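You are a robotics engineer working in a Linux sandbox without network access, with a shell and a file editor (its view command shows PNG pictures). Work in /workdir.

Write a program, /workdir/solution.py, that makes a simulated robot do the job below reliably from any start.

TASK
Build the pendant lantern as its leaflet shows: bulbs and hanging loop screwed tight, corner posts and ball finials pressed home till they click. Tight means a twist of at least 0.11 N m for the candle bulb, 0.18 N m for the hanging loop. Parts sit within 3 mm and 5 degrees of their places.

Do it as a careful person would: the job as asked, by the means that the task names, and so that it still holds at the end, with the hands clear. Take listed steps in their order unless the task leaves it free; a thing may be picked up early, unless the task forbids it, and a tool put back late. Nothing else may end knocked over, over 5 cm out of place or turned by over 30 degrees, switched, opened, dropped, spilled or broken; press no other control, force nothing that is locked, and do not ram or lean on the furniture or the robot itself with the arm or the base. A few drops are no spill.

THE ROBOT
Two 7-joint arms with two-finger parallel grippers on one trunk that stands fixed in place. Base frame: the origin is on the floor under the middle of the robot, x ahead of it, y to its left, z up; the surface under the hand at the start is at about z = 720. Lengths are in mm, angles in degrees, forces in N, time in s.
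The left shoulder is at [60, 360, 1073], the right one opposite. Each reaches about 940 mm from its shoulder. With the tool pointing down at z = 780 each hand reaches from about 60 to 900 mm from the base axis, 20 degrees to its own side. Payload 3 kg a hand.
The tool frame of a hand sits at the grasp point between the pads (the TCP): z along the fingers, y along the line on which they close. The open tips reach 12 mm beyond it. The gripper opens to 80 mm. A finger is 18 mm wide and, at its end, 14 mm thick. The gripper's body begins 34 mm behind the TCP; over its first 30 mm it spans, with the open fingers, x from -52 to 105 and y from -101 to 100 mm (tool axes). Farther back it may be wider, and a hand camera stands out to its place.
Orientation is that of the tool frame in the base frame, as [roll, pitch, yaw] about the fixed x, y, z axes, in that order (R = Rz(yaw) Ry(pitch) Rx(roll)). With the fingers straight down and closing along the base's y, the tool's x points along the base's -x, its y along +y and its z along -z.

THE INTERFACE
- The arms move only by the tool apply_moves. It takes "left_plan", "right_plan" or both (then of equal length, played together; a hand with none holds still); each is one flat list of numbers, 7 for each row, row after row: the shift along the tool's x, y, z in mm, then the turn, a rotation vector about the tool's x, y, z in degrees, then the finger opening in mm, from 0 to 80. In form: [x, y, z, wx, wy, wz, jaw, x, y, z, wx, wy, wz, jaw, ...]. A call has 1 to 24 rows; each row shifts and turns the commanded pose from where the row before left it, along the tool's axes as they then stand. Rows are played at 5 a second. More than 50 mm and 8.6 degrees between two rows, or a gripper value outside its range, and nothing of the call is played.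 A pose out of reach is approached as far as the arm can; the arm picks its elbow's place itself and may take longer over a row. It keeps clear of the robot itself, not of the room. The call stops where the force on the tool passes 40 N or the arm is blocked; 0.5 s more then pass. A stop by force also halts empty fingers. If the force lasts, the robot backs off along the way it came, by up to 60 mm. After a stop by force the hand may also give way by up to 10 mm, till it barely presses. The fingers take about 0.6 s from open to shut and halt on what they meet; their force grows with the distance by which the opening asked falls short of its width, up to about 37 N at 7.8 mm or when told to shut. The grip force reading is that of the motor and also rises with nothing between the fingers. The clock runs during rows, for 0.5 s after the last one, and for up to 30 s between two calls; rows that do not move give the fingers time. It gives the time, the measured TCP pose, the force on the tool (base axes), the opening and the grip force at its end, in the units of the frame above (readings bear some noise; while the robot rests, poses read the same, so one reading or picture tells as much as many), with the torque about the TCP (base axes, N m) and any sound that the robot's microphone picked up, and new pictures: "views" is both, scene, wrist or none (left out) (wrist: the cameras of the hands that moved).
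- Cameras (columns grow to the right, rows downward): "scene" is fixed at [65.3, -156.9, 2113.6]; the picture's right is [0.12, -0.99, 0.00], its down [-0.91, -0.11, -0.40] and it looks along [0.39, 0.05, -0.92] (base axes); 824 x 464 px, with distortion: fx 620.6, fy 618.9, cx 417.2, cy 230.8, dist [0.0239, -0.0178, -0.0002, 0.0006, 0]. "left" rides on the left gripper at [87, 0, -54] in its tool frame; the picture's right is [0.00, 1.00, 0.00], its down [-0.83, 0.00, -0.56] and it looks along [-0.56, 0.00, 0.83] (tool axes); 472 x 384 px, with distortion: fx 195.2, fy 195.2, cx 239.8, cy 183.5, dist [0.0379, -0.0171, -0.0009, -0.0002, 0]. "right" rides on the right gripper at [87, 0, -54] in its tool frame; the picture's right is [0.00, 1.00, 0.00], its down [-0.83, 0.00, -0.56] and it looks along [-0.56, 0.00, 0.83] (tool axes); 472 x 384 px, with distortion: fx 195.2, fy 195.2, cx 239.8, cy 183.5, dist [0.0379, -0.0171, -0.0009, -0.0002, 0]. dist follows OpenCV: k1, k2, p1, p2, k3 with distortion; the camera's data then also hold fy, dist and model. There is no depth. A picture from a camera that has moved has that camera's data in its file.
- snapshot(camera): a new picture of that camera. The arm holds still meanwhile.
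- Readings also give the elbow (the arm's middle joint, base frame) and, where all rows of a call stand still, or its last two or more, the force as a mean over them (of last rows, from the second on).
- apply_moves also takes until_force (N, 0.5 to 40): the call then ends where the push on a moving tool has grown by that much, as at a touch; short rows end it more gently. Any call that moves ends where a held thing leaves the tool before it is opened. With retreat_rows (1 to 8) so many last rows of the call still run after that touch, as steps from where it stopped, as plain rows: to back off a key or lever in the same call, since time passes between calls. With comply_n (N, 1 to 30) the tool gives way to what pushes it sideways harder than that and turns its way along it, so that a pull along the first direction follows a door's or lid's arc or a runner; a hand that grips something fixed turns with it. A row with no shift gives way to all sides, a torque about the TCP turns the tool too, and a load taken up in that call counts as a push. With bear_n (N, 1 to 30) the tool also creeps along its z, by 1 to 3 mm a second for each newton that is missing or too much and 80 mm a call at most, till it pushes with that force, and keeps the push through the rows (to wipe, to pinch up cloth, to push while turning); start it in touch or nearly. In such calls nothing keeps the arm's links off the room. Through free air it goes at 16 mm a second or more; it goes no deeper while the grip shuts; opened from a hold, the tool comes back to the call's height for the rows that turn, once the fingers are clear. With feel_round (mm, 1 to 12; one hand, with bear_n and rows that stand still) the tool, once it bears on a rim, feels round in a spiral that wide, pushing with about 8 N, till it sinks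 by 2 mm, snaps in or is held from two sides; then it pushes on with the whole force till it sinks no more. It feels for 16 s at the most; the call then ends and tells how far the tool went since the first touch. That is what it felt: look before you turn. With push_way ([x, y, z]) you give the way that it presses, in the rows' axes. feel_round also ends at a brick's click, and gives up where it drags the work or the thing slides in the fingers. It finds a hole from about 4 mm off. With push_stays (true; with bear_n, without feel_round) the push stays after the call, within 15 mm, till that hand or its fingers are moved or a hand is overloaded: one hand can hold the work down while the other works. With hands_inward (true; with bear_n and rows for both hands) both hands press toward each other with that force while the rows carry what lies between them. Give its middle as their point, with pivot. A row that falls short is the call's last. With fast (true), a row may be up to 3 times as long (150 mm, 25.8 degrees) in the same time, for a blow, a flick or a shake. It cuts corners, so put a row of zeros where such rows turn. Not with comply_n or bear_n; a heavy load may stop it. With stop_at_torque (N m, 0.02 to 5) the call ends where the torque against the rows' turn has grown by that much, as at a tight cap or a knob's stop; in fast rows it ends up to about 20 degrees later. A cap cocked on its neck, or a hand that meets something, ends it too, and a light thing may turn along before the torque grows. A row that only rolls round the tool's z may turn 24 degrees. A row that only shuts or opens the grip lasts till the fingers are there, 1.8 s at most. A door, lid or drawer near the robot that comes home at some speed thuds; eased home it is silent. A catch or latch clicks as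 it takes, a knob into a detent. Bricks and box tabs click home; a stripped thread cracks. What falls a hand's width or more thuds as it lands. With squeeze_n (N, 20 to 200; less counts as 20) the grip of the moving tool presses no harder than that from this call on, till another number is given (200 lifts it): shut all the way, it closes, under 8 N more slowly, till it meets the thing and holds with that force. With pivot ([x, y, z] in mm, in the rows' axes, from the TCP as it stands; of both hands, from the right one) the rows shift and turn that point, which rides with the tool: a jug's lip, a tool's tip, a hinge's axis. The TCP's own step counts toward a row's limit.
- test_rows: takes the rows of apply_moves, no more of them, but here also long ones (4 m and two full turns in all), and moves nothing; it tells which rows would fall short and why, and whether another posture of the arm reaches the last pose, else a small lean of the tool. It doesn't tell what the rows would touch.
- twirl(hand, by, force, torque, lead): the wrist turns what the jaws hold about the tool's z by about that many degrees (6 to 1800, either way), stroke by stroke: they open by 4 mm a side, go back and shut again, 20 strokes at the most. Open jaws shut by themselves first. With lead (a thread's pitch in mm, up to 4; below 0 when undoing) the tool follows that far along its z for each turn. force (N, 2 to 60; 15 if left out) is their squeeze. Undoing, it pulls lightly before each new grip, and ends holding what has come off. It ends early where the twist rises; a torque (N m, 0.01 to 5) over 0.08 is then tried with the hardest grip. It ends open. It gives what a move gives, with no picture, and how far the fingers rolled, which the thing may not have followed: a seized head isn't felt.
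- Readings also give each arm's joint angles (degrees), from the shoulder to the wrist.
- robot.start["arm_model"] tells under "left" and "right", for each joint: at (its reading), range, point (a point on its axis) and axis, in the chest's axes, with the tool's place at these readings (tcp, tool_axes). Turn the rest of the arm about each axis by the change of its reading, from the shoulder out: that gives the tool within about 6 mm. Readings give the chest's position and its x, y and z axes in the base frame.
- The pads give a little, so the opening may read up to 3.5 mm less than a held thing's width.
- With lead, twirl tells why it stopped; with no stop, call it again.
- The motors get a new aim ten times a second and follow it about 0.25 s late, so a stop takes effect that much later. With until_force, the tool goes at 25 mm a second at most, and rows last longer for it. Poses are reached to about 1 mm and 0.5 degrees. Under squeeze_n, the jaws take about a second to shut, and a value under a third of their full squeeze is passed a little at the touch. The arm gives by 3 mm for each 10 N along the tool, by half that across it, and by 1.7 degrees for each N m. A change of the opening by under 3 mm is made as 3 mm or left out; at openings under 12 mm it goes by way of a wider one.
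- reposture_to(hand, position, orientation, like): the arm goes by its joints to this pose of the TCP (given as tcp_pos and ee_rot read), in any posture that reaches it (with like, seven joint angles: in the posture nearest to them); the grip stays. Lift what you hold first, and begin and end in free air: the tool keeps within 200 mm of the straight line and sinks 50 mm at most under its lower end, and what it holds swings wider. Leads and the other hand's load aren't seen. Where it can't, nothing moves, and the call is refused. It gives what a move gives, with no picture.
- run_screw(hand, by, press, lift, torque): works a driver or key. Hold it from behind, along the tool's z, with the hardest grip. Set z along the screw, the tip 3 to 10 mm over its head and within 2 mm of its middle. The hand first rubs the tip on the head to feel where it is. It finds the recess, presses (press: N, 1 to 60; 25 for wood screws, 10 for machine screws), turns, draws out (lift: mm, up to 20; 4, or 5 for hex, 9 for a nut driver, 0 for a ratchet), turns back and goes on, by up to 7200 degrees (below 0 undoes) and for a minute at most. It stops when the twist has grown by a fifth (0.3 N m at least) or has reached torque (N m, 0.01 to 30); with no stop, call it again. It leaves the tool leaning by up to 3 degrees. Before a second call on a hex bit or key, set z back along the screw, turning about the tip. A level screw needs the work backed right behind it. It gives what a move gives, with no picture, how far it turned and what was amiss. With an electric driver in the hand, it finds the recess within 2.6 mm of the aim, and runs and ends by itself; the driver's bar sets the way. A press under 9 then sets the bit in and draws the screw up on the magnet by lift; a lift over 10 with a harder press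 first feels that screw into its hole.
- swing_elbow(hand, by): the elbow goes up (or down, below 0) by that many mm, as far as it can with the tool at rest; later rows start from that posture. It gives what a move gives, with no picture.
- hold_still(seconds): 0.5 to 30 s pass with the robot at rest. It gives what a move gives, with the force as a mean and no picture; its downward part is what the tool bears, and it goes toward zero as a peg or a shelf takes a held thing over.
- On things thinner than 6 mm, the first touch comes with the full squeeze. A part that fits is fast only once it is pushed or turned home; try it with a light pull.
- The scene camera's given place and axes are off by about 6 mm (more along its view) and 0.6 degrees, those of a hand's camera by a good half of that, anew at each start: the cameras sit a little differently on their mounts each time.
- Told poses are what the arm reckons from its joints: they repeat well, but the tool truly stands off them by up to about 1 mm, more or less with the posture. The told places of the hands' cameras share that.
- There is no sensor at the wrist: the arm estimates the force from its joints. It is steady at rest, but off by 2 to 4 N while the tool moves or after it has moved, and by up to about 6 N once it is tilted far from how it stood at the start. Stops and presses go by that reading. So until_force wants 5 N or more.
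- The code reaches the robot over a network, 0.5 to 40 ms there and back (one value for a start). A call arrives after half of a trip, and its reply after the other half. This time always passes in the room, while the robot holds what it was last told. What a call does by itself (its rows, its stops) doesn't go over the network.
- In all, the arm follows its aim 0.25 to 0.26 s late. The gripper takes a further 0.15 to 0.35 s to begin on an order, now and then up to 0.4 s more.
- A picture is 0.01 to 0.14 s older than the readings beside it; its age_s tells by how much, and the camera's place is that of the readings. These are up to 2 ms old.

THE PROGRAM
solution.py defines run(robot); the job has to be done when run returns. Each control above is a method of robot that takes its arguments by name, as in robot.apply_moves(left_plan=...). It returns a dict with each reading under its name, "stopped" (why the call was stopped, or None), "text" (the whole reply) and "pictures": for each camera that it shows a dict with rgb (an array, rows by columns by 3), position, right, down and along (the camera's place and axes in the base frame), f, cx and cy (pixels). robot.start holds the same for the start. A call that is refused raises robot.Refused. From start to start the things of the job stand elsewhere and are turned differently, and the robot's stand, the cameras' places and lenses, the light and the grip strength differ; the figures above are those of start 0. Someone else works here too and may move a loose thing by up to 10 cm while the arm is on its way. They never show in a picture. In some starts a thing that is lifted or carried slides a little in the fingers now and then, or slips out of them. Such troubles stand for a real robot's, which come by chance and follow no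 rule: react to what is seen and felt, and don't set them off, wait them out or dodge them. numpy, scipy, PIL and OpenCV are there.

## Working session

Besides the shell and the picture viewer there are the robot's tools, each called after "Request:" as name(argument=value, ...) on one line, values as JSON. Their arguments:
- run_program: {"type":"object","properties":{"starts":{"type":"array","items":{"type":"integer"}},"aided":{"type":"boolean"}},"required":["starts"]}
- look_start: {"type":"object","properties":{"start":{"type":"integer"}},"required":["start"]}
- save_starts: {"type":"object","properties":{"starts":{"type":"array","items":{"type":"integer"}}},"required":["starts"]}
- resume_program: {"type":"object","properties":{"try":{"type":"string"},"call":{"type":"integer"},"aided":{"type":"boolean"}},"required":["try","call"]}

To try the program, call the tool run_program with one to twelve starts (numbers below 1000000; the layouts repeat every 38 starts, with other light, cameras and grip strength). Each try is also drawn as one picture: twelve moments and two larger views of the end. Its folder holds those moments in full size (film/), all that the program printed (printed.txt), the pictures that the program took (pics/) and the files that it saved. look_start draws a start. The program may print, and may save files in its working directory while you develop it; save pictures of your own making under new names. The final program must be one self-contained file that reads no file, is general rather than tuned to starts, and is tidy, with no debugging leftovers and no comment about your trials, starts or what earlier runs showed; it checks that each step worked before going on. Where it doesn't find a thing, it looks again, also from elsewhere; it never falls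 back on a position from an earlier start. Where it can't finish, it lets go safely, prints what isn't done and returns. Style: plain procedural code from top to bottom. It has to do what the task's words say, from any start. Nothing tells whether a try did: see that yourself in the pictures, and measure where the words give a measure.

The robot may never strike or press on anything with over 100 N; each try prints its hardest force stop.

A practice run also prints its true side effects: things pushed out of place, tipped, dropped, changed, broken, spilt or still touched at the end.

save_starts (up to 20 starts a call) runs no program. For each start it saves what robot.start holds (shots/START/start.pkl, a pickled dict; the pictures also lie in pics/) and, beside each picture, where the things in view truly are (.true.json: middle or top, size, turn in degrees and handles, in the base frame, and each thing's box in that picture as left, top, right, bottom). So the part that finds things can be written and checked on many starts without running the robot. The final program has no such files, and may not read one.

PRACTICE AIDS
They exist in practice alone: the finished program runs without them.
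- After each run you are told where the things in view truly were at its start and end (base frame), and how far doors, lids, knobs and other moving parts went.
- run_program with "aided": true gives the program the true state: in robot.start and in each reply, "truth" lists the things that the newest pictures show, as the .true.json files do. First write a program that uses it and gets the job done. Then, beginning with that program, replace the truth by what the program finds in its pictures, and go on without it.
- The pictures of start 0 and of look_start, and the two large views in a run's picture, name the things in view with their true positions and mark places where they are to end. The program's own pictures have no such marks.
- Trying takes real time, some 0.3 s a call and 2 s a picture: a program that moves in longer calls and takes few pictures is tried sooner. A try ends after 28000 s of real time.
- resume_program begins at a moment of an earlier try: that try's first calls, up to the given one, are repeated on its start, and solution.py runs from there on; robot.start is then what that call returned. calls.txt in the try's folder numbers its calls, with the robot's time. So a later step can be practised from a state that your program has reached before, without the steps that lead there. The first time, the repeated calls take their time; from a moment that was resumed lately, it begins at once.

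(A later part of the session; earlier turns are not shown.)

```bash
cd /workdir && cat src/s7_find.py
```

```text
# ---------------------------------------------------------------- finding things

KIT = {"base": 1, "roof": 1, "block": 1, "rack": 1, "post": 4, "bulb": 3, "sleeve": 3, "cup": 3, "loop": 1,
       "collar": 1, "finial": 4}
LYING = {"bulb": (20.6, 97), "finial": (8, 88), "loop": (14.8, 103.6), "sleeve": (12, 90), "post": (6, 90)}  # foot height, tilt
CELL = 2.0
EYE_LEEWAY = [4, 4, 4, 0.5, 0.5, 0.5]


def lies(pose):
    return abs(pose[2, 2]) < 0.7


def ways_to_rest(kind):
    """The poses in which a thing can rest on the table, its middle over the origin."""
    poses = [shift(z=LYING[kind][0]) @ turn(y=LYING[kind][1]) @ turn(z=90)] if kind in LYING else []
    poses += [np.eye(4)] if kind not in ("bulb", "post") else []
    return [shift(*-carry(pose, SHAPES[kind]["middle"])[:2], TABLE_Z) @ pose for pose in poses]


def body(kind):
    """A thing's largest solid."""
    return max(SHAPES[kind]["solids"], key=lambda solid: np.ptp(solid["corners"], axis=0).prod())


def core(kind):
    """Points well inside a thing."""
    middles = [(solid["corners"], solid["corners"].mean(0)) for solid in SHAPES[kind]["solids"]
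               if solid["colour"] == body(kind)["colour"]]
    points = np.vstack([middle + share * (corners - middle) for corners, middle in middles for share in (0.4, 0.7)])
    return points[::len(points) // 150 + 1]


CORES = {kind: core(kind) for kind in KIT}


def table_grid(cell, z):
    x, y = np.meshgrid(np.arange(160, 1150, cell), np.arange(-850, 700, cell), indexing="ij")
    return np.dstack([x, y, np.full_like(x, z)])


def covered(view, shapes, grow):
    return cv2.dilate(paint(view, shapes), cv2.getStructuringElement(cv2.MORPH_ELLIPSE, (2 * grow + 1,) * 2))


def ballots(view, things):
    """For each pixel beside the hand: its colour shares, or a sixth share where a known thing shows."""
    known = covered(view, posed(things), 2)[..., None]
    hand = covered(view, gripper_at(view["tool"], view["jaw"]), 8)[..., None]
    shares = np.dstack([view["colours"] * (1 - known), known]) * (1 - hand)
    return np.pad(shares[2:-2, 2:-2], ((2, 2), (2, 2), (0, 0)))


def likely_poses(kind, views, things):
    """Where the pictures show an unclaimed patch like this thing: groups of poses, the best place first."""
    if kind == "post":
        yield from ((1, [rack["pose"] @ shift(x, 0, RACK_FLOOR)]) for rack in every("rack") for x in RACK_SLOTS)
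    form, papers, found = SHAPES[kind], [ballots(view, things) for view in views], []
    half = int(form["radius"] / CELL) + 8
    for rest in ways_to_rest(kind):
        grid = table_grid(CELL, carry(rest, body(kind)["corners"])[:, 2].mean())
        coarse = [project(view, cv2.resize(grid, None, fx=0.2, fy=0.2)).astype(np.float32) for view in views]
        votes = sum(sample(np.dstack([paper[..., body(kind)["colour"]], paper[..., GREEN], paper[..., :5].sum(2)]),
                           cv2.resize(pixels, grid.shape[1::-1])) for paper, pixels in zip(papers, coarse))
        own, green, count = cv2.split(votes)
        alike = np.clip((0.7 * own + 0.3 * count - 1.3 * green) / (count + 0.1), 0, 1)
        taken = np.clip((count - 2 * green) / (count + 0.1), 0, 1)
        turns = range(0, 360, 10) if lies(rest) or len(form["solids"]) > 2 or form["radius"] > 60 else [0]
        scores = []
        for degrees in turns:
            inside = np.zeros((2 * half + 1,) * 2, np.uint8)
            for solid in form["solids"]:
                flat = carry(turn(z=degrees) @ rest, solid["corners"])[:, 1::-1] / CELL + half
                cv2.fillConvexPoly(inside, cv2.convexHull(np.round(16 * flat).astype(np.int32)), 1, shift=4)
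            around = cv2.dilate(inside, cv2.getStructuringElement(cv2.MORPH_ELLIPSE, (9, 9))) - inside
            scores.append(cv2.filter2D(alike, -1, inside / inside.sum()) - cv2.filter2D(taken, -1, around / around.sum()))
        scores = np.array(scores)
        best = scores.max(0)
        for _ in range(8):
            row, column = np.unravel_index(best.argmax(), best.shape)
            here = scores[:, row, column]
            peaks = (here >= np.roll(here, 1)) & (here >= np.roll(here, -1)) & (here > 0.9 * here.max())
            ways = {(degrees + flip) % 360 for degrees in np.array(turns)[peaks] for flip in (0, 180 * lies(rest))}
            found.append((here.max(), [shift(*grid[row, column, :2]) @ turn(z=degrees) @ rest for degrees in ways]))
            cv2.circle(best, (int(column), int(row)), half // 2, -1.0, -1)
    yield from sorted((pair for pair in found if pair[0] > 0.15), key=lambda pair: -pair[0])


def best_views(kind, pose, views, others, count):
    """The views that show a thing largest and most of it."""
    points = carry(pose, CORES[kind])
    shares = [in_sight(view, points, others).mean() for view in views]
    worth = [share ** 2 / np.linalg.norm(camera(view)[:3, 3] - points.mean(0)) for view, share in zip(views, shares)]
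    return [views[i] for i in np.argsort(worth)[::-1][:count] if shares[i] > 0.3]


def fit_resting(kind, pose, views, others, off=5.0, count=3):
    """Fit a thing that rests somewhere, from a pose that may be so many mm off."""
    views = best_views(kind, pose, views, others, count)
    if not views:
        return pose, 0.0
    form = SHAPES[kind]
    spin = min(np.degrees(off / form["radius"]), 20)
    if lies(pose):
        leeway, axes = [off, off, 0.2, 0, 5 if kind == "bulb" else 0.5, spin], turn(z=heading(pose[:3, 2]))[:3, :3]
    else:
        tip = 1.0 if kind == "post" else 0
        leeway, axes = [off, off, 0, tip, tip, 3 if kind == "post" else spin], np.eye(3)
    nearest = min(np.linalg.norm(camera(view)[:3, 3] - carry(pose, form["middle"])) for view in views)
    return fit(form, pose, views, leeway, others, np.clip(1.5 * off * views[0]["focal"][0] / nearest, 3, 12), axes)


def middle_of(kind, pose):
    return carry(pose, SHAPES[kind]["middle"])


def either_way(kind, pose):
    """A resting pose and, for a thing that lies, the one with its ends swapped."""
    return [nudged(pose, np.array([0, 0, 0, 0, 0, degrees]), middle_of(kind, pose)) for degrees in {0, 180 * lies(pose)}]


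def locate(kind, views, guesses=(), count=3):
    """Add the missing things of this kind to the known ones, as far as the views show them."""
    missing, others, found = KIT[kind] - len(every(kind)), posed(besides()), []
    tries = itertools.chain([(0.6, [pose]) for pose in guesses], likely_poses(kind, views, besides()))
    for score, poses in tries if missing else []:
        pose, agree = max((fit_resting(kind, pose, views, others, count=count) for pose in poses), key=lambda pair: pair[1])
        taken = [thing["pose"] for thing in besides() if thing["kind"] == kind] + [pose for pose, _, _ in found]
        if agree > 0.5 and all(np.linalg.norm(middle_of(kind, pose) - middle_of(kind, other)) > 14 for other in taken):
            found.append((pose, agree, score))
        if sum(agree > 0.65 for _, agree, _ in found) == missing:
            break
    found.sort(key=lambda one: -one[1] - one[2])
    THINGS.extend({"kind": kind, "pose": pose, "seat": None, "done": False} for pose, _, _ in found[:missing])


def map_clutter(views):
    """Find the table's top, and what stands on it besides the kit."""
    cell, papers = 10.0, [ballots(view, besides()) for view in views]

    def votes(z):
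        return sum(sample(paper, project(view, table_grid(cell, z))) for paper, view in zip(papers, views))

    def filled(shares):
        return (shares[..., GREEN] < 0.5) & (shares[..., :4].sum(2) >= shares[..., 5])

    def opened(mask, size):
        return cv2.morphologyEx(mask.astype(np.uint8), cv2.MORPH_OPEN, np.ones((size, size))) > 0

    grid, shares = table_grid(cell, TABLE_Z), votes(TABLE_Z + 4)
    ROOM["table"] = cv2.boxPoints(cv2.minAreaRect(grid[opened(shares[..., GREEN] > 0.9, 5)][:, :2].astype(np.float32)))
    wall = grid[..., 0] > np.sort(ROOM["table"][:, 0])[2] - 20
    taken = opened(filled(shares) & (within_table(grid) > 15), 3)
    wooden = opened(taken & (shares[..., WOOD] > 0.4 * shares.sum(2)), 2)
    leaflets = taken & ~wall & (cv2.dilate(wooden.astype(np.uint8), np.ones((25, 25))) == 0)
    count = np.cumsum(taken, axis=0)
    depth = cell * (count - np.maximum.accumulate(np.where(taken, 0, count), axis=0))
    taken, points = taken | wall, []
    for height in np.arange(4, 290, cell):  # a leaflet leans back; the rest is as high as the views allow
        above = taken & np.where(leaflets, 1.65 * depth > height, filled(votes(TABLE_Z + height + cell)) | wall)
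        points.append(grid[taken & (cv2.erode(above.astype(np.uint8), np.ones((3, 3))) == 0)] + height * UP)
        taken = above
    ROOM["clutter"] = np.vstack(points)


def within_table(points):
    """How far points lie inside the table's edge."""
    edges = ConvexHull(ROOM["table"]).equations
    return -(np.asarray(points)[..., :2] @ edges[:, :2].T + edges[:, 2]).max(-1)


def scan():
    """Pictures of the whole table from above."""
    views = []
    for hand, lanes in zip(HANDS, ((-480, -300, -120), (380, 210, 40))):
        for number, y in enumerate(lanes):
            for x, lean in ((480, 25), (680, 15))[::(-1) ** number]:
                travel(hand, hand_pose((x, y, SURVEY_Z), 0, lean))
                if ARMS[hand]["jaw"] < 80:
                    set_jaws(hand, 80)
                views.append(look(hand))
    return views


def view_from_above(hand, thing, yaw):
    """A close picture of a thing with the camera looking toward yaw, or None where the arm has no room."""
    for distance, lean in itertools.product((190, 250, 310), (10, 0, 25)):
        tool = hand_pose((0, 0, 0), yaw, lean)
        tool[:3, 3] = middle_of(thing["kind"], thing["pose"]) - carry(tool @ EYES[hand], distance * UP)
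        if strain(hand, [tool], [80], 0, obstacles(besides()))[0] < 6:
            travel(hand, tool)
            return look(hand)
    return None


def calibrate(hand, views):
    """Find how a camera truly sits on its hand, by looking at one large part from all round."""
    thing = min((the("base"), the("roof")), key=lambda one: stretch(hand, one["pose"][:3, 3]))
    close = [view_from_above(hand, thing, easy_yaw(hand, thing["pose"][:3, 3]) + yaw) for yaw in (-120, -40, 40, 120)]
    own = [view for view in close + views if view and view["hand"] == hand]
    thing["pose"], agree = fit(SHAPES[thing["kind"]], thing["pose"], own, [6, 6, 0, 0, 0, 2], posed(besides(thing)), 12,
                               eye_leeway=EYE_LEEWAY)
    if agree < 0.5:
        raise Setback(f"the {hand} camera could not be calibrated")


def first_survey():
    """Find everything on the table, and calibrate both cameras."""
    THINGS.clear()
    views = scan()
    locate("base", views, count=1)
    base = the("base")
    for hand, off in zip(HANDS, (5, 0)):
        base["pose"], _ = fit(SHAPES["base"], base["pose"], [view for view in views if view["hand"] == hand],
                              [off, off, 0, 0, 0, off], reach=8, eye_leeway=EYE_LEEWAY)
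    for kind in KIT:
        locate(kind, views)
    map_clutter(views)
    for hand in reversed(HANDS):
        calibrate(hand, views)
    take_stock(views)


def move_base(pose):
    """Note where the base stands, and with it all that is built on it."""
    the("base")["pose"] = shift(*pose[:2, 3], TABLE_Z) @ turn(z=heading(pose[:3, 0]))
    for thing in THINGS:
        if thing["seat"] is not None:
            thing["pose"] = the("base")["pose"] @ thing["seat"]


def take_stock(views):
    """Find anew where the base and all loose things are."""
    base = the("base")
    loose = [thing for thing in besides(base) if thing["seat"] is None]
    THINGS[:] = besides(*loose)
    built = besides(base)
    places = ([shift(*(poses[0][:2, 3] - base["pose"][:2, 3])) @ base["pose"] @ turn(z=degrees) for degrees in range(-40, 41, 10)]
              for _, poses in likely_poses("base", views, []))
    for poses in itertools.chain([[base["pose"]]], places):
        pose, agree = max((fit_resting("base", pose, views, [(SHAPES[one["kind"]], pose @ one["seat"]) for one in built], 7)
                           for pose in poses), key=lambda pair: pair[1])
        if agree > 0.55:
            move_base(pose)
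            break
    else:
        raise Setback("the base is not to be seen")
    for kind in KIT:
        locate(kind, views, [thing["pose"] for thing in loose if thing["kind"] == kind])
    map_clutter(views)
```

```bash
cd /workdir && cat src/s8_plan.py
```

```text
# ---------------------------------------------------------------- planning

MIDDLE = np.zeros((1, 2))
# The leaflet's steps. Heights are those of a part's foot over the table: where it meets what takes it,
# how low the hand brings it, and where it ends. It is gripped so far up its axis.
STEPS = {
    "cup": dict(places=STEMS, mouth=90, low=50, seat=22, grip=[12]),
    "sleeve": dict(places=STEMS, mouth=90, low=34.5, seat=34.2, grip=[45]),
    "bulb": dict(places=STEMS, mouth=90, low=82.5, seat=75.3, grip=[42, 50, 34]),
    "post": dict(places=CORNERS, mouth=30.3, low=10, seat=8.5, grip=[166]),
    "roof": dict(places=MIDDLE, mouth=203.5, low=183.5, seat=183.5, grip=[52]),
    "finial": dict(places=CORNERS, mouth=203.5, low=196, seat=194, grip=[14]),
    "collar": dict(places=MIDDLE, mouth=254.5, low=235.5, seat=235.5, grip=[12]),
    "loop": dict(places=MIDDLE, mouth=254.5, low=253.5, seat=247.5, grip=[8]),
}
LEANS = {0: 0, 15: 1.5, 25: 3, 35: 4, 45: 5, -15: 2.5, -25: 4}  # how the tool may lean, and what that costs
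LIFT = 45.0


def over_table(tool):
    """The tool pose raised as far as the finger tips need."""
    lowest = carry(tool, [(x, 0, z) for x in (-9, 9) for z in (-7, 12)])[:, 2].min()
    return shift(z=max(TABLE_Z + 1.6 - lowest, 0)) @ tool


def grips(kind, pose):
    """The ways to grip a resting thing across its axis: (cost, its pose in the tool frame)."""
    if lies(pose):
        level = heading(pose[2, :3])
        leans = {-45: 0, -35: 1, -55: 1, -70: 2, -90: 1, -110: 2, -130: 3, 90: 1, 75: 1, 105: 2, 120: 2, 135: 3}
        ways = itertools.product((level, level + 180), leans.items())
    else:
        ways = itertools.product(range(0, 360, 90 if kind in ("post", "loop") else 15), LEANS.items())
    found = []
    for (spin, (lean, cost)), (rank, height) in itertools.product(ways, enumerate(STEPS[kind]["grip"])):
        tool = over_table(pose @ hand_pose((0, 0, height), spin, lean))
        if tool[2, 2] < -0.4:
            found.append((cost + 2 * rank, inverse(tool) @ pose))
    return found


def rough_grips(kind, pose):
    """These and further grips, good enough for moving a thing aside."""
    found = grips(kind, pose)
    if lies(pose) and kind in ("finial", "loop", "bulb"):
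        middle = [*middle_of(kind, pose)[:2], TABLE_Z]
        for yaw, lean in itertools.product(range(0, 360, 10), (-30, -25, -15, 0, 15, 25, 30, 35, 45)):
            tool = over_table(hand_pose(middle, heading(pose[:3, 2]) + yaw, lean))
            found.append((4 + abs(lean) / 10 + 6 * abs(np.sin(np.radians(2 * yaw))), inverse(tool) @ pose))
    return [(cost, grip) for cost, grip in found if span(kind, grip) < 55]


def span(kind, grip):
    """How far the fingers must open to pass a thing in this grip."""
    points = carry(grip, SKINS[kind])
    return 2 * np.abs(points[(np.linalg.norm(points[:, ::2], axis=1) < 25) & (points[:, 2] < 13), 1]).max(initial=5)


def strain(hand, tools, jaws, rise, points):
    """For each tool pose, how tight it is to stand there and to rise from there; infinite where the arm can't."""
    keys = np.column_stack([np.round(tools, 2).reshape(-1, 16), np.round(np.divide(jaws, 4))]) + 0.0
    _, first, again = np.unique(keys, axis=0, return_index=True, return_inverse=True)
    tools, jaws, costs = np.array(tools)[first], np.array(jaws)[first], np.full(len(first), np.inf)
    near = points[np.linalg.norm(points[:, :2] - tools[0, :2, 3], axis=1) < 210]
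    rooms = np.array([40.0 * (stretch(hand, tool[:3, 3]) < 910) for tool in tools])
    for up in np.linspace(0, rise, 4):
        for i in np.flatnonzero(rooms > 1):
            rooms[i] = min(rooms[i], hand_room(shift(z=up) @ tools[i], jaws[i], near))
    free = rooms > 1
    if free.any():
        both = np.concatenate([tools[free], shift(z=rise) @ tools[free]])
        joints = postures(hand, both)
        spare = spare_turn(hand, joints, both).reshape(2, -1).min(0)
        arm = arm_room(hand, joints, cKDTree(points)).reshape(2, -1).min(0)
        tight = 15 / rooms[free] + 40 / np.maximum(spare, 1) + 40 / np.maximum(arm, 1)
        costs[free] = np.where((spare > 2) & (arm > 3), tight, np.inf)
    return costs[again.ravel()]


def takes(kind, pose, ways, points):
    """Those of these ways to grip a thing in which a hand can take it up: (cost, hand, grip, opening)."""
    tools, jaws = [pose @ inverse(grip) for _, grip in ways], [span(kind, grip) + 6 for _, grip in ways]
    return [(cost + more, hand, grip, jaw) for hand in HANDS
            for (cost, grip), jaw, more in zip(ways, jaws, strain(hand, tools, jaws, LIFT, points)) if more < np.inf]


def carries(pose, taken, ends, rise, points):
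    """The ways to bring a thing, so taken, to one of these poses, the easiest first: (cost, hand, grip, end)."""
    found = []
    for hand in HANDS:
        pairs = [(cost, grip, jaw, end) for cost, which, grip, jaw in taken if which == hand for end in ends]
        if pairs:
            costs = strain(hand, [end @ inverse(grip) for _, grip, _, end in pairs], [pair[2] for pair in pairs], rise, points)
            found += [(cost + more + angle(pose[:3, :3] @ grip[1, :3], end[:3, :3] @ grip[1, :3]) / 200, hand, grip, end)
                      for (cost, grip, _, end), more in zip(pairs, costs) if more < np.inf]
    return sorted(found, key=lambda way: way[0])


def carries_to_seat(kind, pose, place, points):
    step = STEPS[kind]
    low = the("base")["pose"] @ shift(*place, step["low"])
    ends = [low @ turn(z=degrees) for degrees in range(0, 360, 90 if kind in ("post", "roof") else 15)]
    return carries(pose, takes(kind, pose, grips(kind, pose), points), ends, step["mouth"] - step["low"] + 15, points)


def outlook(thing):
    """The obstacles that there will be when it is this thing's turn."""
    kinds = list(STEPS)[:list(STEPS).index(thing["kind"]) + 1]
    built = [{"kind": kind, "pose": the("base")["pose"] @ shift(*place, STEPS[kind]["seat"])}
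             for kind in kinds for place in seat_order(kind)]
    return obstacles(built[:-1] + [other for other in besides(thing) if other["kind"] not in kinds])


def seat_order(kind):
    """A step's places, the one farthest from the shoulder nearest to the rack first."""
    return sorted(STEPS[kind]["places"], key=lambda place: -stretch("left", carry(the("base")["pose"], (*place, 0))))


def free_spots(thing):
    """Places on the table with room to set a thing down, the roomy and near ones first."""
    grid = table_grid(20.0, TABLE_Z).reshape(-1, 3)
    grid = grid[within_table(grid) > SHAPES[thing["kind"]]["radius"] + 15]
    room = cKDTree(obstacles(besides(thing))[:, :2]).query(grid[:, :2])[0] - SHAPES[thing["kind"]]["radius"]
    far = np.array([min(stretch(hand, place) for hand in HANDS) for place in grid])
    worth = np.minimum(room, 50) - 0.05 * np.linalg.norm(grid - thing["pose"][:3, 3], axis=1) - 0.2 * np.maximum(far - 620, 0)
    spots = []
    for i in np.argsort(-worth):
        if room[i] > 8 and len(spots) < 12 and all(np.linalg.norm(grid[i] - spot) > 70 for spot in spots):
            spots.append(grid[i])
    return spots


def carries_aside(thing, place):
    """Ways to set a thing down where it can be taken to its place from."""
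    kind, now, later = thing["kind"], obstacles(besides(thing)), outlook(thing)
    if kind == "post":
        vacant = [corner for corner in CORNERS if not np.array_equal(corner, place)]
        stops = [the("base")["pose"] @ shift(*corner, STEPS[kind]["low"]) for corner in vacant]
        stops += [rack["pose"] @ shift(x, 0, RACK_FLOOR) for rack in every("rack") for x in RACK_SLOTS]
        groups = [[stop @ turn(z=degrees) for degrees in range(0, 360, 90)] for stop in stops
                  if all(apart(stop, post["pose"]) > 20 for post in every(kind))]
        later = now
    else:
        centred = shift(*-middle_of(kind, thing["pose"])[:2]) @ thing["pose"]
        groups = [[shift(*spot[:2]) @ turn(z=degrees) @ centred for degrees in range(0, 360, 45)] for spot in free_spots(thing)]
    taken, found = takes(kind, thing["pose"], rough_grips(kind, thing["pose"]), now), []
    for ends in groups:
        ways = carries(thing["pose"], sorted(taken, key=lambda way: way[0])[:12], ends, LIFT, now)
        for end in ends:
            way = next((way for way in ways if way[3] is end), None)
            onward = way and carries_to_seat(kind, end, place, later)
            if onward:
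                found.append((way[0] + onward[0][0], *way[1:]))
        if len(found) > 5:
            break
    return sorted(found, key=lambda way: way[0])
```

```bash
cd /workdir && cat src/s9_job.py
```

```text
# ---------------------------------------------------------------- handling

THREADS = {"bulb": dict(lead=2.5, twist=0.22, grip=56, sweep=180), "loop": dict(lead=1.5, twist=0.3, grip=43, sweep=270)}
TWIRL_JAW = 48.0
CLICKING = ("post", "finial")
TOUCH, PRESS = 7.0, 28.0
PECKS = np.vstack([np.zeros((1, 3)), 1.4 * compass(6)[[0, 3, 1, 4, 2, 5]], 2.8 * compass(12)[[0, 6, 1, 7, 11, 5, 2, 8, 10, 4, 3, 9]]])


def lower(hand, tool, speed, force=TOUCH):
    """Go to a pose or till the hand meets something. Gives how far above the pose it ends."""
    play(hand, line(ARMS[hand]["aim"], tool, speed), until_force=force)
    return tool_pose(hand)[2, 3] - tool[2, 3]


def rise(hand, by):
    move(hand, shift(z=by) @ ARMS[hand]["aim"], 8.0)


def opening(thing, tool):
    """An opening that passes the thing easily and still leaves room round the fingers."""
    least, points = span(thing["kind"], inverse(tool) @ thing["pose"]), obstacles(besides(thing))
    return least + next((more for more in (16, 11, 8) if hand_room(tool, least + more, points) > 3), 6)


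def look_again(thing, view):
    """Bring a thing and its neighbours up to date from a close picture."""
    for other in [thing] + [one for one in besides(thing, the("base")) if one["seat"] is None]:
        kind, others, points = other["kind"], posed(besides(other)), carry(other["pose"], CORES[other["kind"]])
        seen = in_sight(view, points, others)
        if seen.mean() > 0.6 and sample(view["colours"], project(view, points[seen]))[:, GREEN].mean() > 0.6:
            raise Setback(f"a {kind} is no longer where it was")
        if other is thing:
            pose, agree = max((fit_resting(kind, pose, [view], others, 4) for pose in either_way(kind, other["pose"])),
                              key=lambda pair: pair[1])
            if agree < 0.45:
                raise Setback(f"the {kind} does not look as it did")
            other["pose"] = pose


def close_on(hand, thing, tool):
    """Come down over a thing and grip it."""
    if lower(hand, tool, 5.0, 10.0) > 4:
        raise Setback(f"the hand met something on its way to the {thing['kind']}")
    wide = span(thing["kind"], inverse(tool) @ thing["pose"])
    if not 0.45 * wide < set_jaws(hand, 0) < wide + 4:
        raise Setback(f"the fingers did not close on the {thing['kind']}")


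def seen_grip(hand, view, off):
    """How the held thing sits in the fingers, and whether it has slid by more than so many mm."""
    thing, tool = ARMS[hand]["load"], view["tool"]
    if view["jaw"] < 4:
        raise Setback(f"the {thing['kind']} slipped out of the fingers")
    (near, near_agree), (far, far_agree) = [
        fit(SHAPES[thing["kind"]], tool @ thing["grip"], [view], [by, 0.2, by, 0.3, 1.5 * by, 0.3 * by], posed(besides()),
            2 + 2.5 * by, tool[:3, :3]) for by in (off, 4)]
    slid = far_agree > max(near_agree + 0.04, 0.5) and apart(near, far) > 2
    return inverse(tool) @ (far if slid else near) if slid or near_agree > 0.5 else thing["grip"], slid


def check_load(hand, hover, view):
    """Measure the grip near a pose, where the held thing stands out best from what is behind it."""
    load, others, points = ARMS[hand]["load"], posed(besides()), obstacles(besides())
    tools = [hover] + [shift(*out * (way + 0.25 * UP)) @ hover for out in (40, 80) for way in compass(8)]
    costs = strain(hand, tools, [view["jaw"]] * len(tools), 0, points)
    tools = [hover] + [tool for tool, cost in zip(tools, costs) if cost < 8 and load_room(load, tool, points) > 10]

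    def worth(tool):
        edges = edge_points({**view, "tool": tool}, SHAPES[load["kind"]], tool @ load["grip"], others)
        return len(edges) * (1 - apart(tool, hover) / 2000)

    travel(hand, max(tools, key=worth))
    load["grip"] = seen_grip(hand, look(hand), 0.8)[0]


def take(thing, hand, grip):
    """Pick a thing up. Gives False where a close look shows that it wants another plan."""
    planned = over_table(thing["pose"] @ inverse(grip))
    ARMS[hand]["jaw"] = opening(thing, planned)
    travel(hand, shift(z=LIFT) @ planned, planned)
    look_again(thing, look(hand))
    tool = over_table(thing["pose"] @ inverse(grip))
    if apart(tool, planned) > 8 or np.linalg.norm(turn_between(tool, planned)) > 12 or \
            hand_room(tool, opening(thing, tool), obstacles(besides(thing))) <= 0:
        return False
    set_jaws(hand, opening(thing, tool))
    move(hand, shift(z=LIFT - 8) @ tool)
    close_on(hand, thing, tool)
    thing["grip"] = shift(*carry(inverse(tool_pose(hand)), tool[:3, 3]) * (1, 0, 1)) @ inverse(tool) @ thing["pose"]
    ARMS[hand]["load"] = thing
    return True


def let_go(hand, pose):
    """Open the fingers round the held thing, which stands at this pose, and rise clear of it."""
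    thing, arm = ARMS[hand]["load"], ARMS[hand]
    thing["pose"] = pose
    set_jaws(hand, opening(thing, arm["aim"]))
    arm["load"] = None
    rise(hand, LIFT)


def peck_in(hand, tool, depth, pecks):
    """From just over a tool pose at a mouth, go so deep into it, trying these offsets. Tells whether it went."""
    for peck in pecks @ turn(z=heading(tool[:3, 1]) + 90)[:3, :3].T:
        move(hand, shift(*peck + 3 * UP) @ tool, 3.0)
        if lower(hand, shift(*peck - min(depth, 7) * UP) @ tool, 1.5) < 3.5:
            if depth < 8 or lower(hand, shift(*peck - depth * UP) @ tool, 4.0) < max(depth - 25, 4):
                return True
        rise(hand, tool[2, 3] + 5 - ARMS[hand]["aim"][2, 3])
    return False


def set_down(hand, end):
    """Put the held thing down at a resting pose."""
    thing = ARMS[hand]["load"]
    tool = end @ inverse(thing["grip"])
    travel(hand, shift(z=LIFT) @ tool, tool)
    if thing["kind"] == "post" and not lies(end):
        down = peck_in(hand, shift(z=RACK_TOP - RACK_FLOOR) @ tool, RACK_TOP - RACK_FLOOR, PECKS)
    else:
        down = lower(hand, over_table(tool), 4.0) < 8
    if not down:
        raise Setback(f"something is in the way of setting the {thing['kind']} down")
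    let_go(hand, end)


def sight_mouth(view, end, depth):
    """Where a part must be at the mouth of its place, as this picture shows it."""
    host = next((roof for roof in every("roof") if roof["seat"] is not None), the("base"))
    load = ARMS[view["hand"]]["load"]
    others = posed(besides(host)) + [(SHAPES[load["kind"]], view["tool"] @ load["grip"])]
    pose, agree = fit(SHAPES[host["kind"]], host["pose"], [view], [2, 2, 0.7, 0.2, 0.2, 1], others)
    if agree < 0.4:
        raise Setback("the lantern is no longer where it was")
    mouth = pose @ inverse(host["pose"]) @ shift(z=depth) @ end
    return shift(*mouth[:3, 3]) @ turn(z=heading(mouth[:3, 0]))


def press_home(hand, clicks):
    """Push the held part straight down. Tells whether a click has been heard, beyond so many."""
    for force in (PRESS, PRESS + 6):
        if LINK["clicks"] == clicks:
            lower(hand, shift(z=-34) @ ARMS[hand]["aim"], 1.5, force)
    return LINK["clicks"] > clicks


def insert(hand, end):
    """Bring the held part over its place, lower it there and press it home if it clicks. Gives its pose."""
    thing, view, clicks = ARMS[hand]["load"], look(hand), LINK["clicks"]
    kind, depth = thing["kind"], STEPS[thing["kind"]]["mouth"] - STEPS[thing["kind"]]["low"]
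    seen_grip(hand, view, 0.8)
    for attempt, pecks in enumerate((PECKS[:7], PECKS[:7], PECKS)):
        check_load(hand, shift(z=depth + 15) @ end @ inverse(thing["grip"]), view)
        tool = end @ inverse(thing["grip"])
        travel(hand, shift(z=depth + 15) @ tool, tool)
        for gap in (7, 4):
            view = look(hand)
            mouth = sight_mouth(view, end, depth)
            tool = mouth @ inverse(thing["grip"])
            lower(hand, shift(z=gap) @ tool, 3.0)
        doubtful = seen_grip(hand, view, 0.3)[1] and attempt == 0
        if not doubtful and peck_in(hand, tool, depth, pecks) and (kind not in CLICKING or press_home(hand, clicks)):
            return shift(z=-depth) @ mouth
        rise(hand, tool[2, 3] + 15 - ARMS[hand]["aim"][2, 3])
    raise Setback(f"the {kind} does not go onto its place")


def widest_sweep(thing, spot):
    """The hand and the range of yaws that give the longest free turn about an upright part."""
    points, found = obstacles(besides(thing)), []
    for hand in HANDS:
        yaws = easy_yaw(hand, spot) + np.arange(-150, 151, 10)
        costs = strain(hand, [hand_pose(spot - 7 * UP, yaw) for yaw in yaws], [TWIRL_JAW] * len(yaws), LIFT, points)
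        found += [(min(yaws[j] - yaws[i], THREADS[thing["kind"]]["sweep"]) - 4 * costs[i:j + 1].max(), hand, yaws[i], yaws[j])
                  for i, j in itertools.combinations(range(len(yaws)), 2)]
    if max(found)[0] == -np.inf:
        raise Setback(f"no hand has room to turn the {thing['kind']}")
    return max(found)[1:]


def screw_tight(thing):
    """Turn a part that stands on its thread, stroke by stroke, till it has twice borne the full twist."""
    kind, thread = thing["kind"], THREADS[thing["kind"]]
    spot = carry(thing["pose"], thread["grip"] * UP)
    hand, least, most = widest_sweep(thing, spot)
    arm = ARMS[hand]
    arm["jaw"] = TWIRL_JAW
    travel(hand, hand_pose(spot + LIFT * UP, most), hand_pose(spot, most))
    look_again(thing, look(hand))
    spot = carry(thing["pose"], thread["grip"] * UP)
    if lower(hand, hand_pose(spot, most), 5.0, 10.0) > 4:
        raise Setback(f"the hand met something on its way to the {kind}")
    turned, held = 0.0, 0
    while held < 2:
        first = most if kind == "bulb" else most + 5 - (most + 5 - heading(thing["pose"][:3, 0])) % 180
        play(hand, sweep(hand, arm["aim"], hand_pose(spot, first), 25.0))
        reply = command("twirl", hand=hand, by=float(np.clip(first - least, 20, 178)), force=15, lead=thread["lead"],
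                        torque=thread["twist"])
        arm.update(aim=tool_pose(hand), rests=0)
        set_jaws(hand, TWIRL_JAW)
        rolled = reply["fingers rolled"]
        turned, sunk = turned + max(rolled, 90), rolled * thread["lead"] / 360
        spot, thing["pose"] = spot - sunk * UP, thing["pose"] @ shift(z=-sunk) @ turn(z=-rolled)
        held = held + 1 if "rose to the torque" in (reply["stopped"] or "") else 0
        if turned * thread["lead"] / 360 > 20:
            raise Setback(f"the {kind} does not come tight")
    rise(hand, LIFT)
    return hand


def check_seat(hand, thing):
    """See that a part sits where it belongs, and count it as done."""
    kind, seat = thing["kind"], thing["seat"].copy()
    seat[2, 3] = STEPS[kind]["seat"]
    home = the("base")["pose"] @ seat
    home[:3, :3] = thing["pose"][:3, :3]
    pose, agree = fit(SHAPES[kind], home, [look(hand)], [1, 1, 3, 0.3, 0.3, 2], posed(besides(thing)))
    note('   SEAT', kind, pose[:3, 3] - home[:3, 3], '%.2f' % agree)
    thing.update(pose=home, seat=inverse(the("base")["pose"]) @ home, done=True)


def workable(thing, ways):
    """The easiest of these ways for which the arm can get to the thing and on with it."""
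    tried = []
    for _, hand, grip, end in ways:
        pick, put = thing["pose"] @ inverse(grip), end @ inverse(grip)
        if any(hand == was and np.linalg.norm([turn_between(pick, a), turn_between(put, b)]) < 25 for was, a, b in tried):
            continue
        tried.append((hand, pick, put))
        lifted, jaw, step = shift(z=LIFT) @ pick, span(thing["kind"], grip), STEPS[thing["kind"]]
        hover = shift(z=step["mouth"] - step["low"] + 15 if on_base(end) else LIFT) @ put
        ARMS[hand]["load"], thing["grip"] = thing, grip
        corners = find_way(hand, postures(hand, [lifted])[0], lifted, hover, put, jaw, thing)
        ARMS[hand]["load"] = None
        if corners:
            return thing, hand, grip, end
        if len(tried) == 8:
            break
    return None


def on_base(pose):
    return not lies(pose) and np.abs(carry(inverse(the("base")["pose"]), pose[:3, 3])[:2]).max() < 85


def transfer(thing, hand, grip, end):
    """Carry out a plan. Gives False where a close look shows that it wants another."""
    note('PLAN', thing["kind"], hand, desc(thing["pose"]), 'pick', hand_angles(hand, thing["pose"] @ inverse(grip)), 'to', end[:3, 3], hand_angles(hand, end @ inverse(grip)))
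    if not take(thing, hand, grip):
        return False
    rise(hand, LIFT)
    if on_base(end):
        thing["pose"] = insert(hand, end)
    else:
        set_down(hand, end)
    return True


def loose(kind):
    return [thing for thing in every(kind) if thing["seat"] is None]


def bring(kind, place):
    """Get a part of this kind onto its place. Gives it and the hand that still holds it."""
    for _ in range(8):
        choices = [(ways, thing) for thing in loose(kind)
                   if (ways := carries_to_seat(kind, thing["pose"], place, obstacles(besides(thing))))]
        choices.sort(key=lambda choice: choice[0][0][0])
        direct = next(filter(None, (workable(thing, ways) for ways, thing in choices)), None)
        plan = direct or next(filter(None, (workable(thing, carries_aside(thing, place)) for thing in loose(kind))), None)
        if plan is None:
            raise Setback(f"no {kind} is within reach" if loose(kind) else f"no {kind} is to be seen")
        thing, hand = plan[:2]
        if transfer(*plan):
            if direct:
                return thing, hand
            if ARMS[hand]["load"]:
                let_go(hand, thing["pose"])
    raise Setback(f"no {kind} could be brought to its place")


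def occupant(kind, place):
    return next((thing for thing in every(kind)
                 if thing["seat"] is not None and np.allclose(thing["seat"][:2, 3], place, atol=5)), None)


def build_in(kind, place):
    thing, hand = occupant(kind, place), HANDS[0]
    if thing is None:
        thing, hand = bring(kind, place)
        thing["seat"] = inverse(the("base")["pose"]) @ thing["pose"]
        thing["seat"][:3, 3] = *place, STEPS[kind]["low"]
        let_go(hand, thing["pose"])
    if kind in THREADS:
        checkpoint('screw')
        hand = screw_tight(thing)
    check_seat(hand, thing)


def clear_ahead():
    """Move parts aside that no hand could get at once the lantern has grown."""
    for thing in [thing for kind in STEPS for thing in loose(kind)]:
        kind = thing["kind"]
        for _ in range(3):
            if any(takes(kind, thing["pose"], ways(kind, thing["pose"]), outlook(thing)) for ways in (grips, rough_grips)):
                break
            plan = workable(thing, carries_aside(thing, seat_order(kind)[-1]))
            if plan is None or transfer(*plan):
                break


def to_do():
    """The kinds and places that are not done yet, in the leaflet's order."""
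    return [(kind, place) for kind in STEPS for place in seat_order(kind)
            if not (occupant(kind, place) and occupant(kind, place)["done"])]


def free_hand(hand):
    """After a setback, put back what the hand still holds and lift it clear."""
    arm, width = ARMS[hand], float(reading(hand, "grip_width"))
    thing = arm["load"]
    if thing is None or width < 4:
        arm["load"] = None
        set_jaws(hand, max(arm["jaw"], width + 10 * (arm["jaw"] == 0)))
        if arm["aim"][2, 3] < SURVEY_Z:
            rise(hand, 20)
    elif apart(tool_pose(hand) @ thing["grip"], thing["pose"]) < 8:
        let_go(hand, thing["pose"])
    else:
        rise(hand, 20)
        set_down(hand, thing["pose"])


def build(surveyed=False):
    """Work through the leaflet. After a setback, look the table over and try again."""
    setbacks, unsure = 0, not surveyed
    while setbacks < 4 and (unsure or to_do()):
        try:
            if unsure:
                for hand in HANDS:
                    free_hand(hand)
                if surveyed:
                    take_stock(scan())
                else:
                    first_survey()
                surveyed = True
                checkpoint('surveyed')
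                clear_ahead()
                unsure = False
            checkpoint(to_do()[0][0])
            build_in(*to_do()[0])
            setbacks = 0
        except Setback as setback:
            print(f"Setback: {setback}.")
            note('SETBACK', setback, [f.name for f in traceback.extract_tb(setback.__traceback__)])
            setbacks, unsure = setbacks + 1, True


def run(robot):
    if "STATE" in globals():
        restore(robot)
        build(True)
    else:
        connect(robot)
        for hand in HANDS:
            move(hand, shift(z=max(SURVEY_Z - ARMS[hand]["aim"][2, 3], 0) + 2) @ ARMS[hand]["aim"], 30.0)
        build()
    for hand in HANDS:
        park(hand)
```

```bash
cd /workdir && cat devhook.py mk.sh skip.py ev.sh && cat m2.py && cat devlib.py | head -120 && cat sheet.py stats.py && ls runs | tail -15 && df -h . | tail -1
```

```text
# ---- development logging
import pickle, time, traceback
np.set_printoptions(precision=1, suppress=True, linewidth=250)
LOG = []
NCALL = [0]
TRACE = open('trace.txt', 'w')
def desc(T):
    return '%s tilt %.1f dir %.0f yaw %.1f' % (T[:3, 3], angle(T[:3, 2], UP), heading(T[:3, 2]), heading(T[:3, 0]))
def note(*a):
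    print(*a, file=TRACE, flush=True)
_command = command
def command(name, **a):
    h = a.get('hand') or ('left' if 'left_plan' in a else 'right')
    NCALL[0] += 1
    try:
        r = _command(name, **a)
    except Setback as e:
        note('#%d REFUSED' % NCALL[0], e); raise
    opts = {k: v for k, v in a.items() if not k.endswith('_plan') and k not in ('hand', 'position', 'orientation', 'like')}
    extra = {k: v for k, v in r.items() if not k.startswith(('left_', 'right_', 'chest', 'left joints', 'right joints')) and k not in ('text', 'time', 'truth', 'pictures', 'stopped') and not k.startswith('stopped')}
    note('#%d t%.0f %s %s' % (NCALL[0], r['time'], h[0], name if name != 'apply_moves' else len(a[h + '_plan']) // 7), opts or '', reading(h, 'tcp_pos'), hand_angles(h, tool_pose(h)), 'F', reading(h, 'force'), 'w', r[h + '_grip_width'], r[h + '_finger_force'], 'q', reading(h, 'joint angles').round().astype(int), r['stopped'] or '', extra or '')
    return r
def look(hand):
    settle(hand)
    NCALL[0] += 1
    r = LINK["robot"].snapshot(camera=hand)
    picture = r["pictures"][hand]
    rec = dict(picture, hand=hand, tag=NCALL[0], read={k: v for k, v in LINK['readings'].items() if k not in ('pictures', 'text', 'truth')}, eyes=dict(EYES), tints=dict(TINTS), things=[dict(t) for t in THINGS], truth=r.get('truth'), load={h: next((i for i, t in enumerate(THINGS) if t is ARMS[h]['load']), None) for h in HANDS}, who=[f.name for f in traceback.extract_stack()[-4:-1]])
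    with open('pics.pkl', 'ab') as f: pickle.dump(rec, f)
    note('#%d look %d' % (NCALL[0], len(LOG)), rec['who']); LOG.append(r.get('truth'))
    t = ARMS[hand]['load']
    if t is not None:
        P = tool_pose(hand) @ t['grip']; m = middle_of(t['kind'], P); tr = true_near(TN.get(t['kind'], t['kind']), m)
        if tr: note('   held', t['kind'], 'true-belief in tool', (tr[0] - m) @ tool_pose(hand)[:3, :3], 'tilt %.1f/%.1f' % (angle(P[:3, 2], UP), tr[1]))
    return make_view(picture, hand, tool_pose(hand), float(reading(hand, "grip_width")))
def true_near(name, p):
    ts = [t for t in (LOG[-1] or []) if name in t['name']]
    if ts:
        t = min(ts, key=lambda t: np.linalg.norm(np.array(t['centre']) - p)); return t['centre'], t['tilt'], t['yaw']
def checkpoint(name=''):
    pickle.dump(dict(THINGS=THINGS, TINTS=TINTS, EYES=EYES, ARMS=ARMS, ROOM=ROOM, n=NCALL[0], read={k: v for k, v in LINK['readings'].items() if k not in ('pictures', 'text', 'truth')}), open('state_%d.pkl' % NCALL[0], 'wb'))
    note('CHECKPOINT', NCALL[0], name)
def restore(robot):
    import base64, zlib
    s = pickle.loads(zlib.decompress(base64.b64decode(STATE)))
    THINGS[:] = s['THINGS']; EYES.update(s['EYES']); TINTS.update(s['TINTS']); ARMS.update(s['ARMS']); ROOM.update(s['ROOM']); NCALL[0] = s['n']
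    LINK.update(robot=robot, readings=robot.start)
    if 'right_tcp_pos' not in robot.start:
        LINK['readings'] = robot.hold_still(seconds=0.5); NCALL[0] += 1

TN = {'base': 'lantern base', 'roof': 'lantern roof'}
_fit = fit
def fit(form, pose, views, *a, **k):
    p, ag = _fit(form, pose, views, *a, **k)
    who = [f.name for f in traceback.extract_stack()[-6:-1]]
    if 'locate' not in who:
        kind = next((n for n, f in SHAPES.items() if f is form), '?')
        m = carry(p, form['middle']); t = true_near(TN.get(kind, kind), m)
        tr = 'ERR %s tilt %.1f/%.1f' % (m - t[0], angle(p[:3, 2], UP), t[1]) if t and np.linalg.norm(m - t[0]) < 30 else ''
        note('   fit', kind, [w for w in who if w not in ('<genexpr>', 'fit_resting')][-1], 'moved', m - carry(pose, form['middle']), turn_between(pose, p), 'agree %.2f' % ag, tr)
    return p, ag
#!/bin/bash
# usage: mk.sh [state.pkl|-] extra files...
cd /workdir
st=$1; shift
cat src/s*.py > solution.py
if [ "$st" != "-" ]; then python3 -c "
import base64,zlib,sys
print('STATE=%r'%base64.b64encode(zlib.compress(open('$st','rb').read())))" >> solution.py; fi
cat devhook.py "$@" >> solution.py
python3 -m py_compile solution.py
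for _k in ('cup','sleeve','bulb'): del STEPS[_k]
#!/bin/bash
# events only
d=${1:-$(ls -d /workdir/runs/* | tail -1)}
grep -v '^#\|stroke\|CHECKPOINT' $d/trace.txt | sed 's/  */ /g; s/\[ /[/g; s/ \]/]/g' | cut -c1-${2:-170}
import os,glob;os.environ["OPENBLAS_NUM_THREADS"]="1"
for f in sorted(glob.glob('/workdir/src/s*.py'))+['/workdir/devlib.py']: exec(compile(open(f).read(),f,'exec'))
class Fake:
    Refused=KeyError
    def __init__(s,n): s.start=pickle.load(open(f'/workdir/shots/{n}/start.pkl','rb'))
def truth(s):
    import json
    d={}
    for f in glob.glob(f'/workdir/shots/{s}/pics/*.true.json'):
        for t in json.load(open(f))['things']: d[(t['name'],tuple(t['centre']))]=t
    return list(d.values())
def state(run,n):
    d=rundir(run);connect(Fake(int(d.split('start')[-1].split('_')[0])%38 if int(d.split('start')[-1].split('_')[0])%38<20 else 0))
    s=pickle.load(open(f'{d}/state_{n}.pkl','rb'))
    THINGS[:] = s['THINGS']; EYES.update(s['EYES']); TINTS.update(s['TINTS']); ARMS.update(s['ARMS']); ROOM.update(s['ROOM'])
    LINK['readings']=s.get('read') or [r for r in records(d+'/pics.pkl') if r['tag']<=n][-1]['read']
def rundir(run): return glob.glob('/workdir/runs/%03d_*'%run)[0] if isinstance(run,int) else '/workdir/runs/'+run
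def recs(run,s):
    connect(Fake(s%38 if s%38<20 else 0));return records('/workdir/runs/%03d_start%d/pics.pkl'%(run,s))
def st(run,s,n): state('%03d_start%d'%(run,s),n)
def at(R,n): return next(i for i,r in enumerate(R) if r['tag']>=n)
def shown(rec,kinds=None,size=480,full=True,things=None):
    v=scene(rec)
    if things is not None: THINGS[:]=things
    items=[(SHAPES[t['kind']],v['tool']@t['grip'] if t is ARMS[v['hand']]['load'] else t['pose']) for t in THINGS if kinds is None or t['kind'] in kinds]
    im=overlay(v,items,size=size,full=full);cv2.putText(im,'#%d'%rec['tag'],(3,15),0,.5,(0,0,255),1);return im
import pickle,time
from mont import mont
np.set_printoptions(precision=2,suppress=True,linewidth=200)
def told(r,h):
    T=shift(*r[h+'_tcp_pos']);T[:3,:3]=Rotation.from_euler('xyz',r[h+'_ee_rot'],degrees=True).as_matrix();return T
def load(path,usecam=False):
    V=[]
    for c in records(path):
        h=c['hand'];T=told(c['read'],h)
        if usecam:
            C=shift(*c['position']);C[:3,:3]=Rotation.from_matrix(np.column_stack([c['right'],c['down'],c['along']])).as_matrix()
            N=shift(86.6,0,-54.4);s,k=0.5622,0.8270;N[:3,:3]=Rotation.from_matrix(np.column_stack([[0,1,0],[-k,0,-s],[-s,0,k]])).as_matrix()
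            T=C@inverse(N)
        v=make_view(c,h,T,c['read'][h+'_grip_width']);v['rgb']=c['rgb'];v['tag']=c['tag'];v['rec']=c;V.append(v)
    return V
def overlay(view,items,size=560,pad=12,others=(),gamma=.7,full=False):
    pts=[]
    for form,pose in items:
        rows=edge_points(view,form,pose,list(others))
        if len(rows)<1: continue
        px,w,g=across_edges(view,carry(pose,rows[:,:3]),rows[:,3:6]@pose[:3,:3].T)
        gap,cl=find_edges(view,px,w,rows[:,6],rows[:,7],2)
        pts+=[(p,(0,255,0) if (abs(a)<.8 and c>.2) else (0,0,255) if c>.2 else (255,128,0)) for p,a,c in zip(px,gap,cl)]
    if pts and not full:
        A=np.array([p for p,_ in pts]);c=(A.min(0)+A.max(0))/2;r=(A.max(0)-A.min(0)).max()/2+pad
    else: c=np.array([236,192.]);r=236
    s=size/2/r;M=np.array([[s,0,size/2-c[0]*s],[0,s,size/2-c[1]*s]])
    im=cv2.warpAffine(((view['rgb'][:,:,::-1]/255.)**gamma*255).astype(np.uint8),M,(size,size),flags=cv2.INTER_CUBIC)
    for p,col in pts: cv2.circle(im,tuple(np.round((p*s+M[:,2])*4).astype(int).tolist()),4,col,-1,cv2.LINE_AA,2)
    return im
def desc(T): 
    return '%s tilt %.1f dir %.0f yaw %.1f'%(T[:3,3],angle(T[:3,2],UP),heading(T[:3,2]),heading(T[:3,0]))
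def fit_dims(maker,params,free,poses,groups,leeway,eye=False,reaches=(6,6,4,4,3,2,2,1.5,1.5,1.5),prior=5):
    """poses: list of poses; groups: list of view lists; joint Gauss-Newton incl. shape params"""
    params=dict(params);poses=list(poses);n=len(free);m=len(poses)
    sig=np.hstack([np.full(n,prior),np.tile(leeway,m),[4,4,4,1,1,1] if eye else np.zeros(6)]);K=1/np.maximum(sig,1e-4)**2
    from scipy.spatial import cKDTree
    for span in reaches:
        form=maker(**params);forms=[maker(**{**params,k:params[k]+.002}) for k in free]
        J=[];G=[];C=[]
        for j,(pose,views) in enumerate(zip(poses,groups)):
            for v in views:
                rows=edge_points(v,form,pose,[])
                if len(rows)<4: continue
                P=carry(pose,rows[:,:3]);N=rows[:,3:6]@pose[:3,:3].T;E=camera(v)
                px,w,g=across_edges(v,P,N);gap,cl=find_edges(v,px,w,rows[:,6],rows[:,7],span)
                A=np.zeros((len(P),len(sig)))
                for i,f2 in enumerate(forms):
                    r2=edge_points(v,f2,pose,[]);d,ix=cKDTree(r2[:,:6]).query(rows[:,:6])
                    A[:,i]=np.where(d<.02,((r2[ix,:3]-rows[:,:3])*rows[:,3:6]).sum(1)/.002*g,0)
                pull=N*g[:,None]
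                A[:,n+6*j:n+6*j+6]=np.hstack([pull,np.radians(np.cross(P-pose[:3,3],pull))])
                A[:,-6:]=np.hstack([-pull@E[:3,:3],-np.radians(np.cross(P-E[:3,3],pull))@E[:3,:3]])
                J.append(A);G.append(gap);C.append(cl)
        J=np.vstack(J);G=np.hstack(G);C=np.hstack(C);st=np.zeros(len(sig))
        for sc in(span,span/2,span/3):
            W=2*C/(1+((G-J@st)/sc)**2)**2;H=(J.T*W)@J+np.diag(K);st=np.linalg.solve(H,J.T@(W*G))
        for i,k in enumerate(free): params[k]+=st[i]
        for j in range(m): poses[j]=nudged(poses[j],st[n+6*j:n+6*j+6],poses[j][:3,3].copy())
        if eye: h=groups[0][0]['hand'];EYES[h]=EYES[h]@shift(*st[-6:-3])@turn(*st[-3:])
    res=(G-J@st)[C>.2];sd=np.sqrt(np.diag(np.linalg.inv(H)))
    print('med|res| %.3f agree %.2f'%(np.median(abs(res)),np.mean((abs(G-J@st)<.8)&(C>.2))),{k:'%.2f±%.2f'%(params[k],s) for k,s in zip(free,sd)})
    for p in poses: print('   ',desc(p))
    return params,poses

def records(path):
    out=[]
    with open(path,'rb') as f:
        while True:
            try: x=pickle.load(f)
            except EOFError: return out
            out+= x if isinstance(x,list) else [x]
def one(c):
    h=c['hand'];EYES.update(c.get('eyes',{}));TINTS.update(c.get('tints',{}));v=make_view(c,h,told(c['read'],h),c['read'][h+'_grip_width']);v['rgb']=c['rgb'];v['rec']=c;return v
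def scene(c):
    THINGS[:]=c['things']
    for h in HANDS: ARMS[h]['load']=None if c['load'][h] is None else THINGS[c['load'][h]]
    return one(c)
import sys,glob,pickle,cv2,numpy as np
from mont import mont
def records(path):
    out=[]
    with open(path,'rb') as f:
        while True:
            try: out.append(pickle.load(f))
            except EOFError: return out
if __name__=='__main__':
    a,b=sys.argv[1].split(':');d='/workdir/runs/%03d_start%s'%(int(a),b)
    R=records(d+'/pics.pkl');sel=eval(sys.argv[2]);cols=int(sys.argv[3]);sc=float(sys.argv[4])
    ims=[]
    for i in sel:
        if i>=len(R): continue
        im=np.ascontiguousarray(R[i]['rgb'][:,:,::-1]);cv2.putText(im,'%d #%d %s %s'%(i,R[i]['tag'],R[i]['hand'][0],R[i]['who'][-1]),(3,378),0,0.55,(0,0,255),2);ims.append(im)
    mont(ims,'/workdir/v/a.png',cols=cols,scale=sc);print(len(R))
import re,glob,sys,numpy as np,collections
E=collections.defaultdict(list);P=collections.defaultdict(list)
for d in sorted(glob.glob('/workdir/runs/%03d_*'%int(sys.argv[1]))):
    s=d.split('start')[-1];n=0;pressed=False;pecks=0;kind=None;out=[]
    for l in open(d+'/trace.txt'):
        if l[0]=='#': n=l.split()[0]
        if l.startswith('PLAN'): pressed=False;kind=l.split()[1];pecks=0;last=None
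        if "until_force': 28" in l: pressed=True
        if l.startswith('   PECK'): pecks+=1
        if l.startswith('   SEAT'): P[kind].append(pecks)
        if l.startswith('   held') and not pressed:
            v=np.array(l[l.index('[')+1:l.index(']')].split(),float);a,b=map(float,l.split()[-1].split('/'))
            if np.linalg.norm(v)<25:
                E[kind].append([*v,b-a])
                if (np.linalg.norm(v)>3 or abs(a-b)>4.5) and (last is None or np.linalg.norm(v-last)>1.5): out.append('%s %s %s %.0f/%.0f'%(n,kind,v.tolist(),a,b));last=v
    if out: print(s,'; '.join(out))
for k,v in E.items(): print(k,len(v),'mean',np.mean(v,0).round(1),'sd',np.std(v,0).round(1),'pecks',dict(collections.Counter(P[k])))
print({k:dict(collections.Counter(P[k])) for k in P if k not in E})
023_start8
023_start9
024_start6
025_start6
026_start6
027_start6
028_start6
029_start11
029_start12
029_start13
029_start14
029_start3
029_start4
029_start5
029_start6
/dev/vda        252G  3.0G   79G   4% /
```

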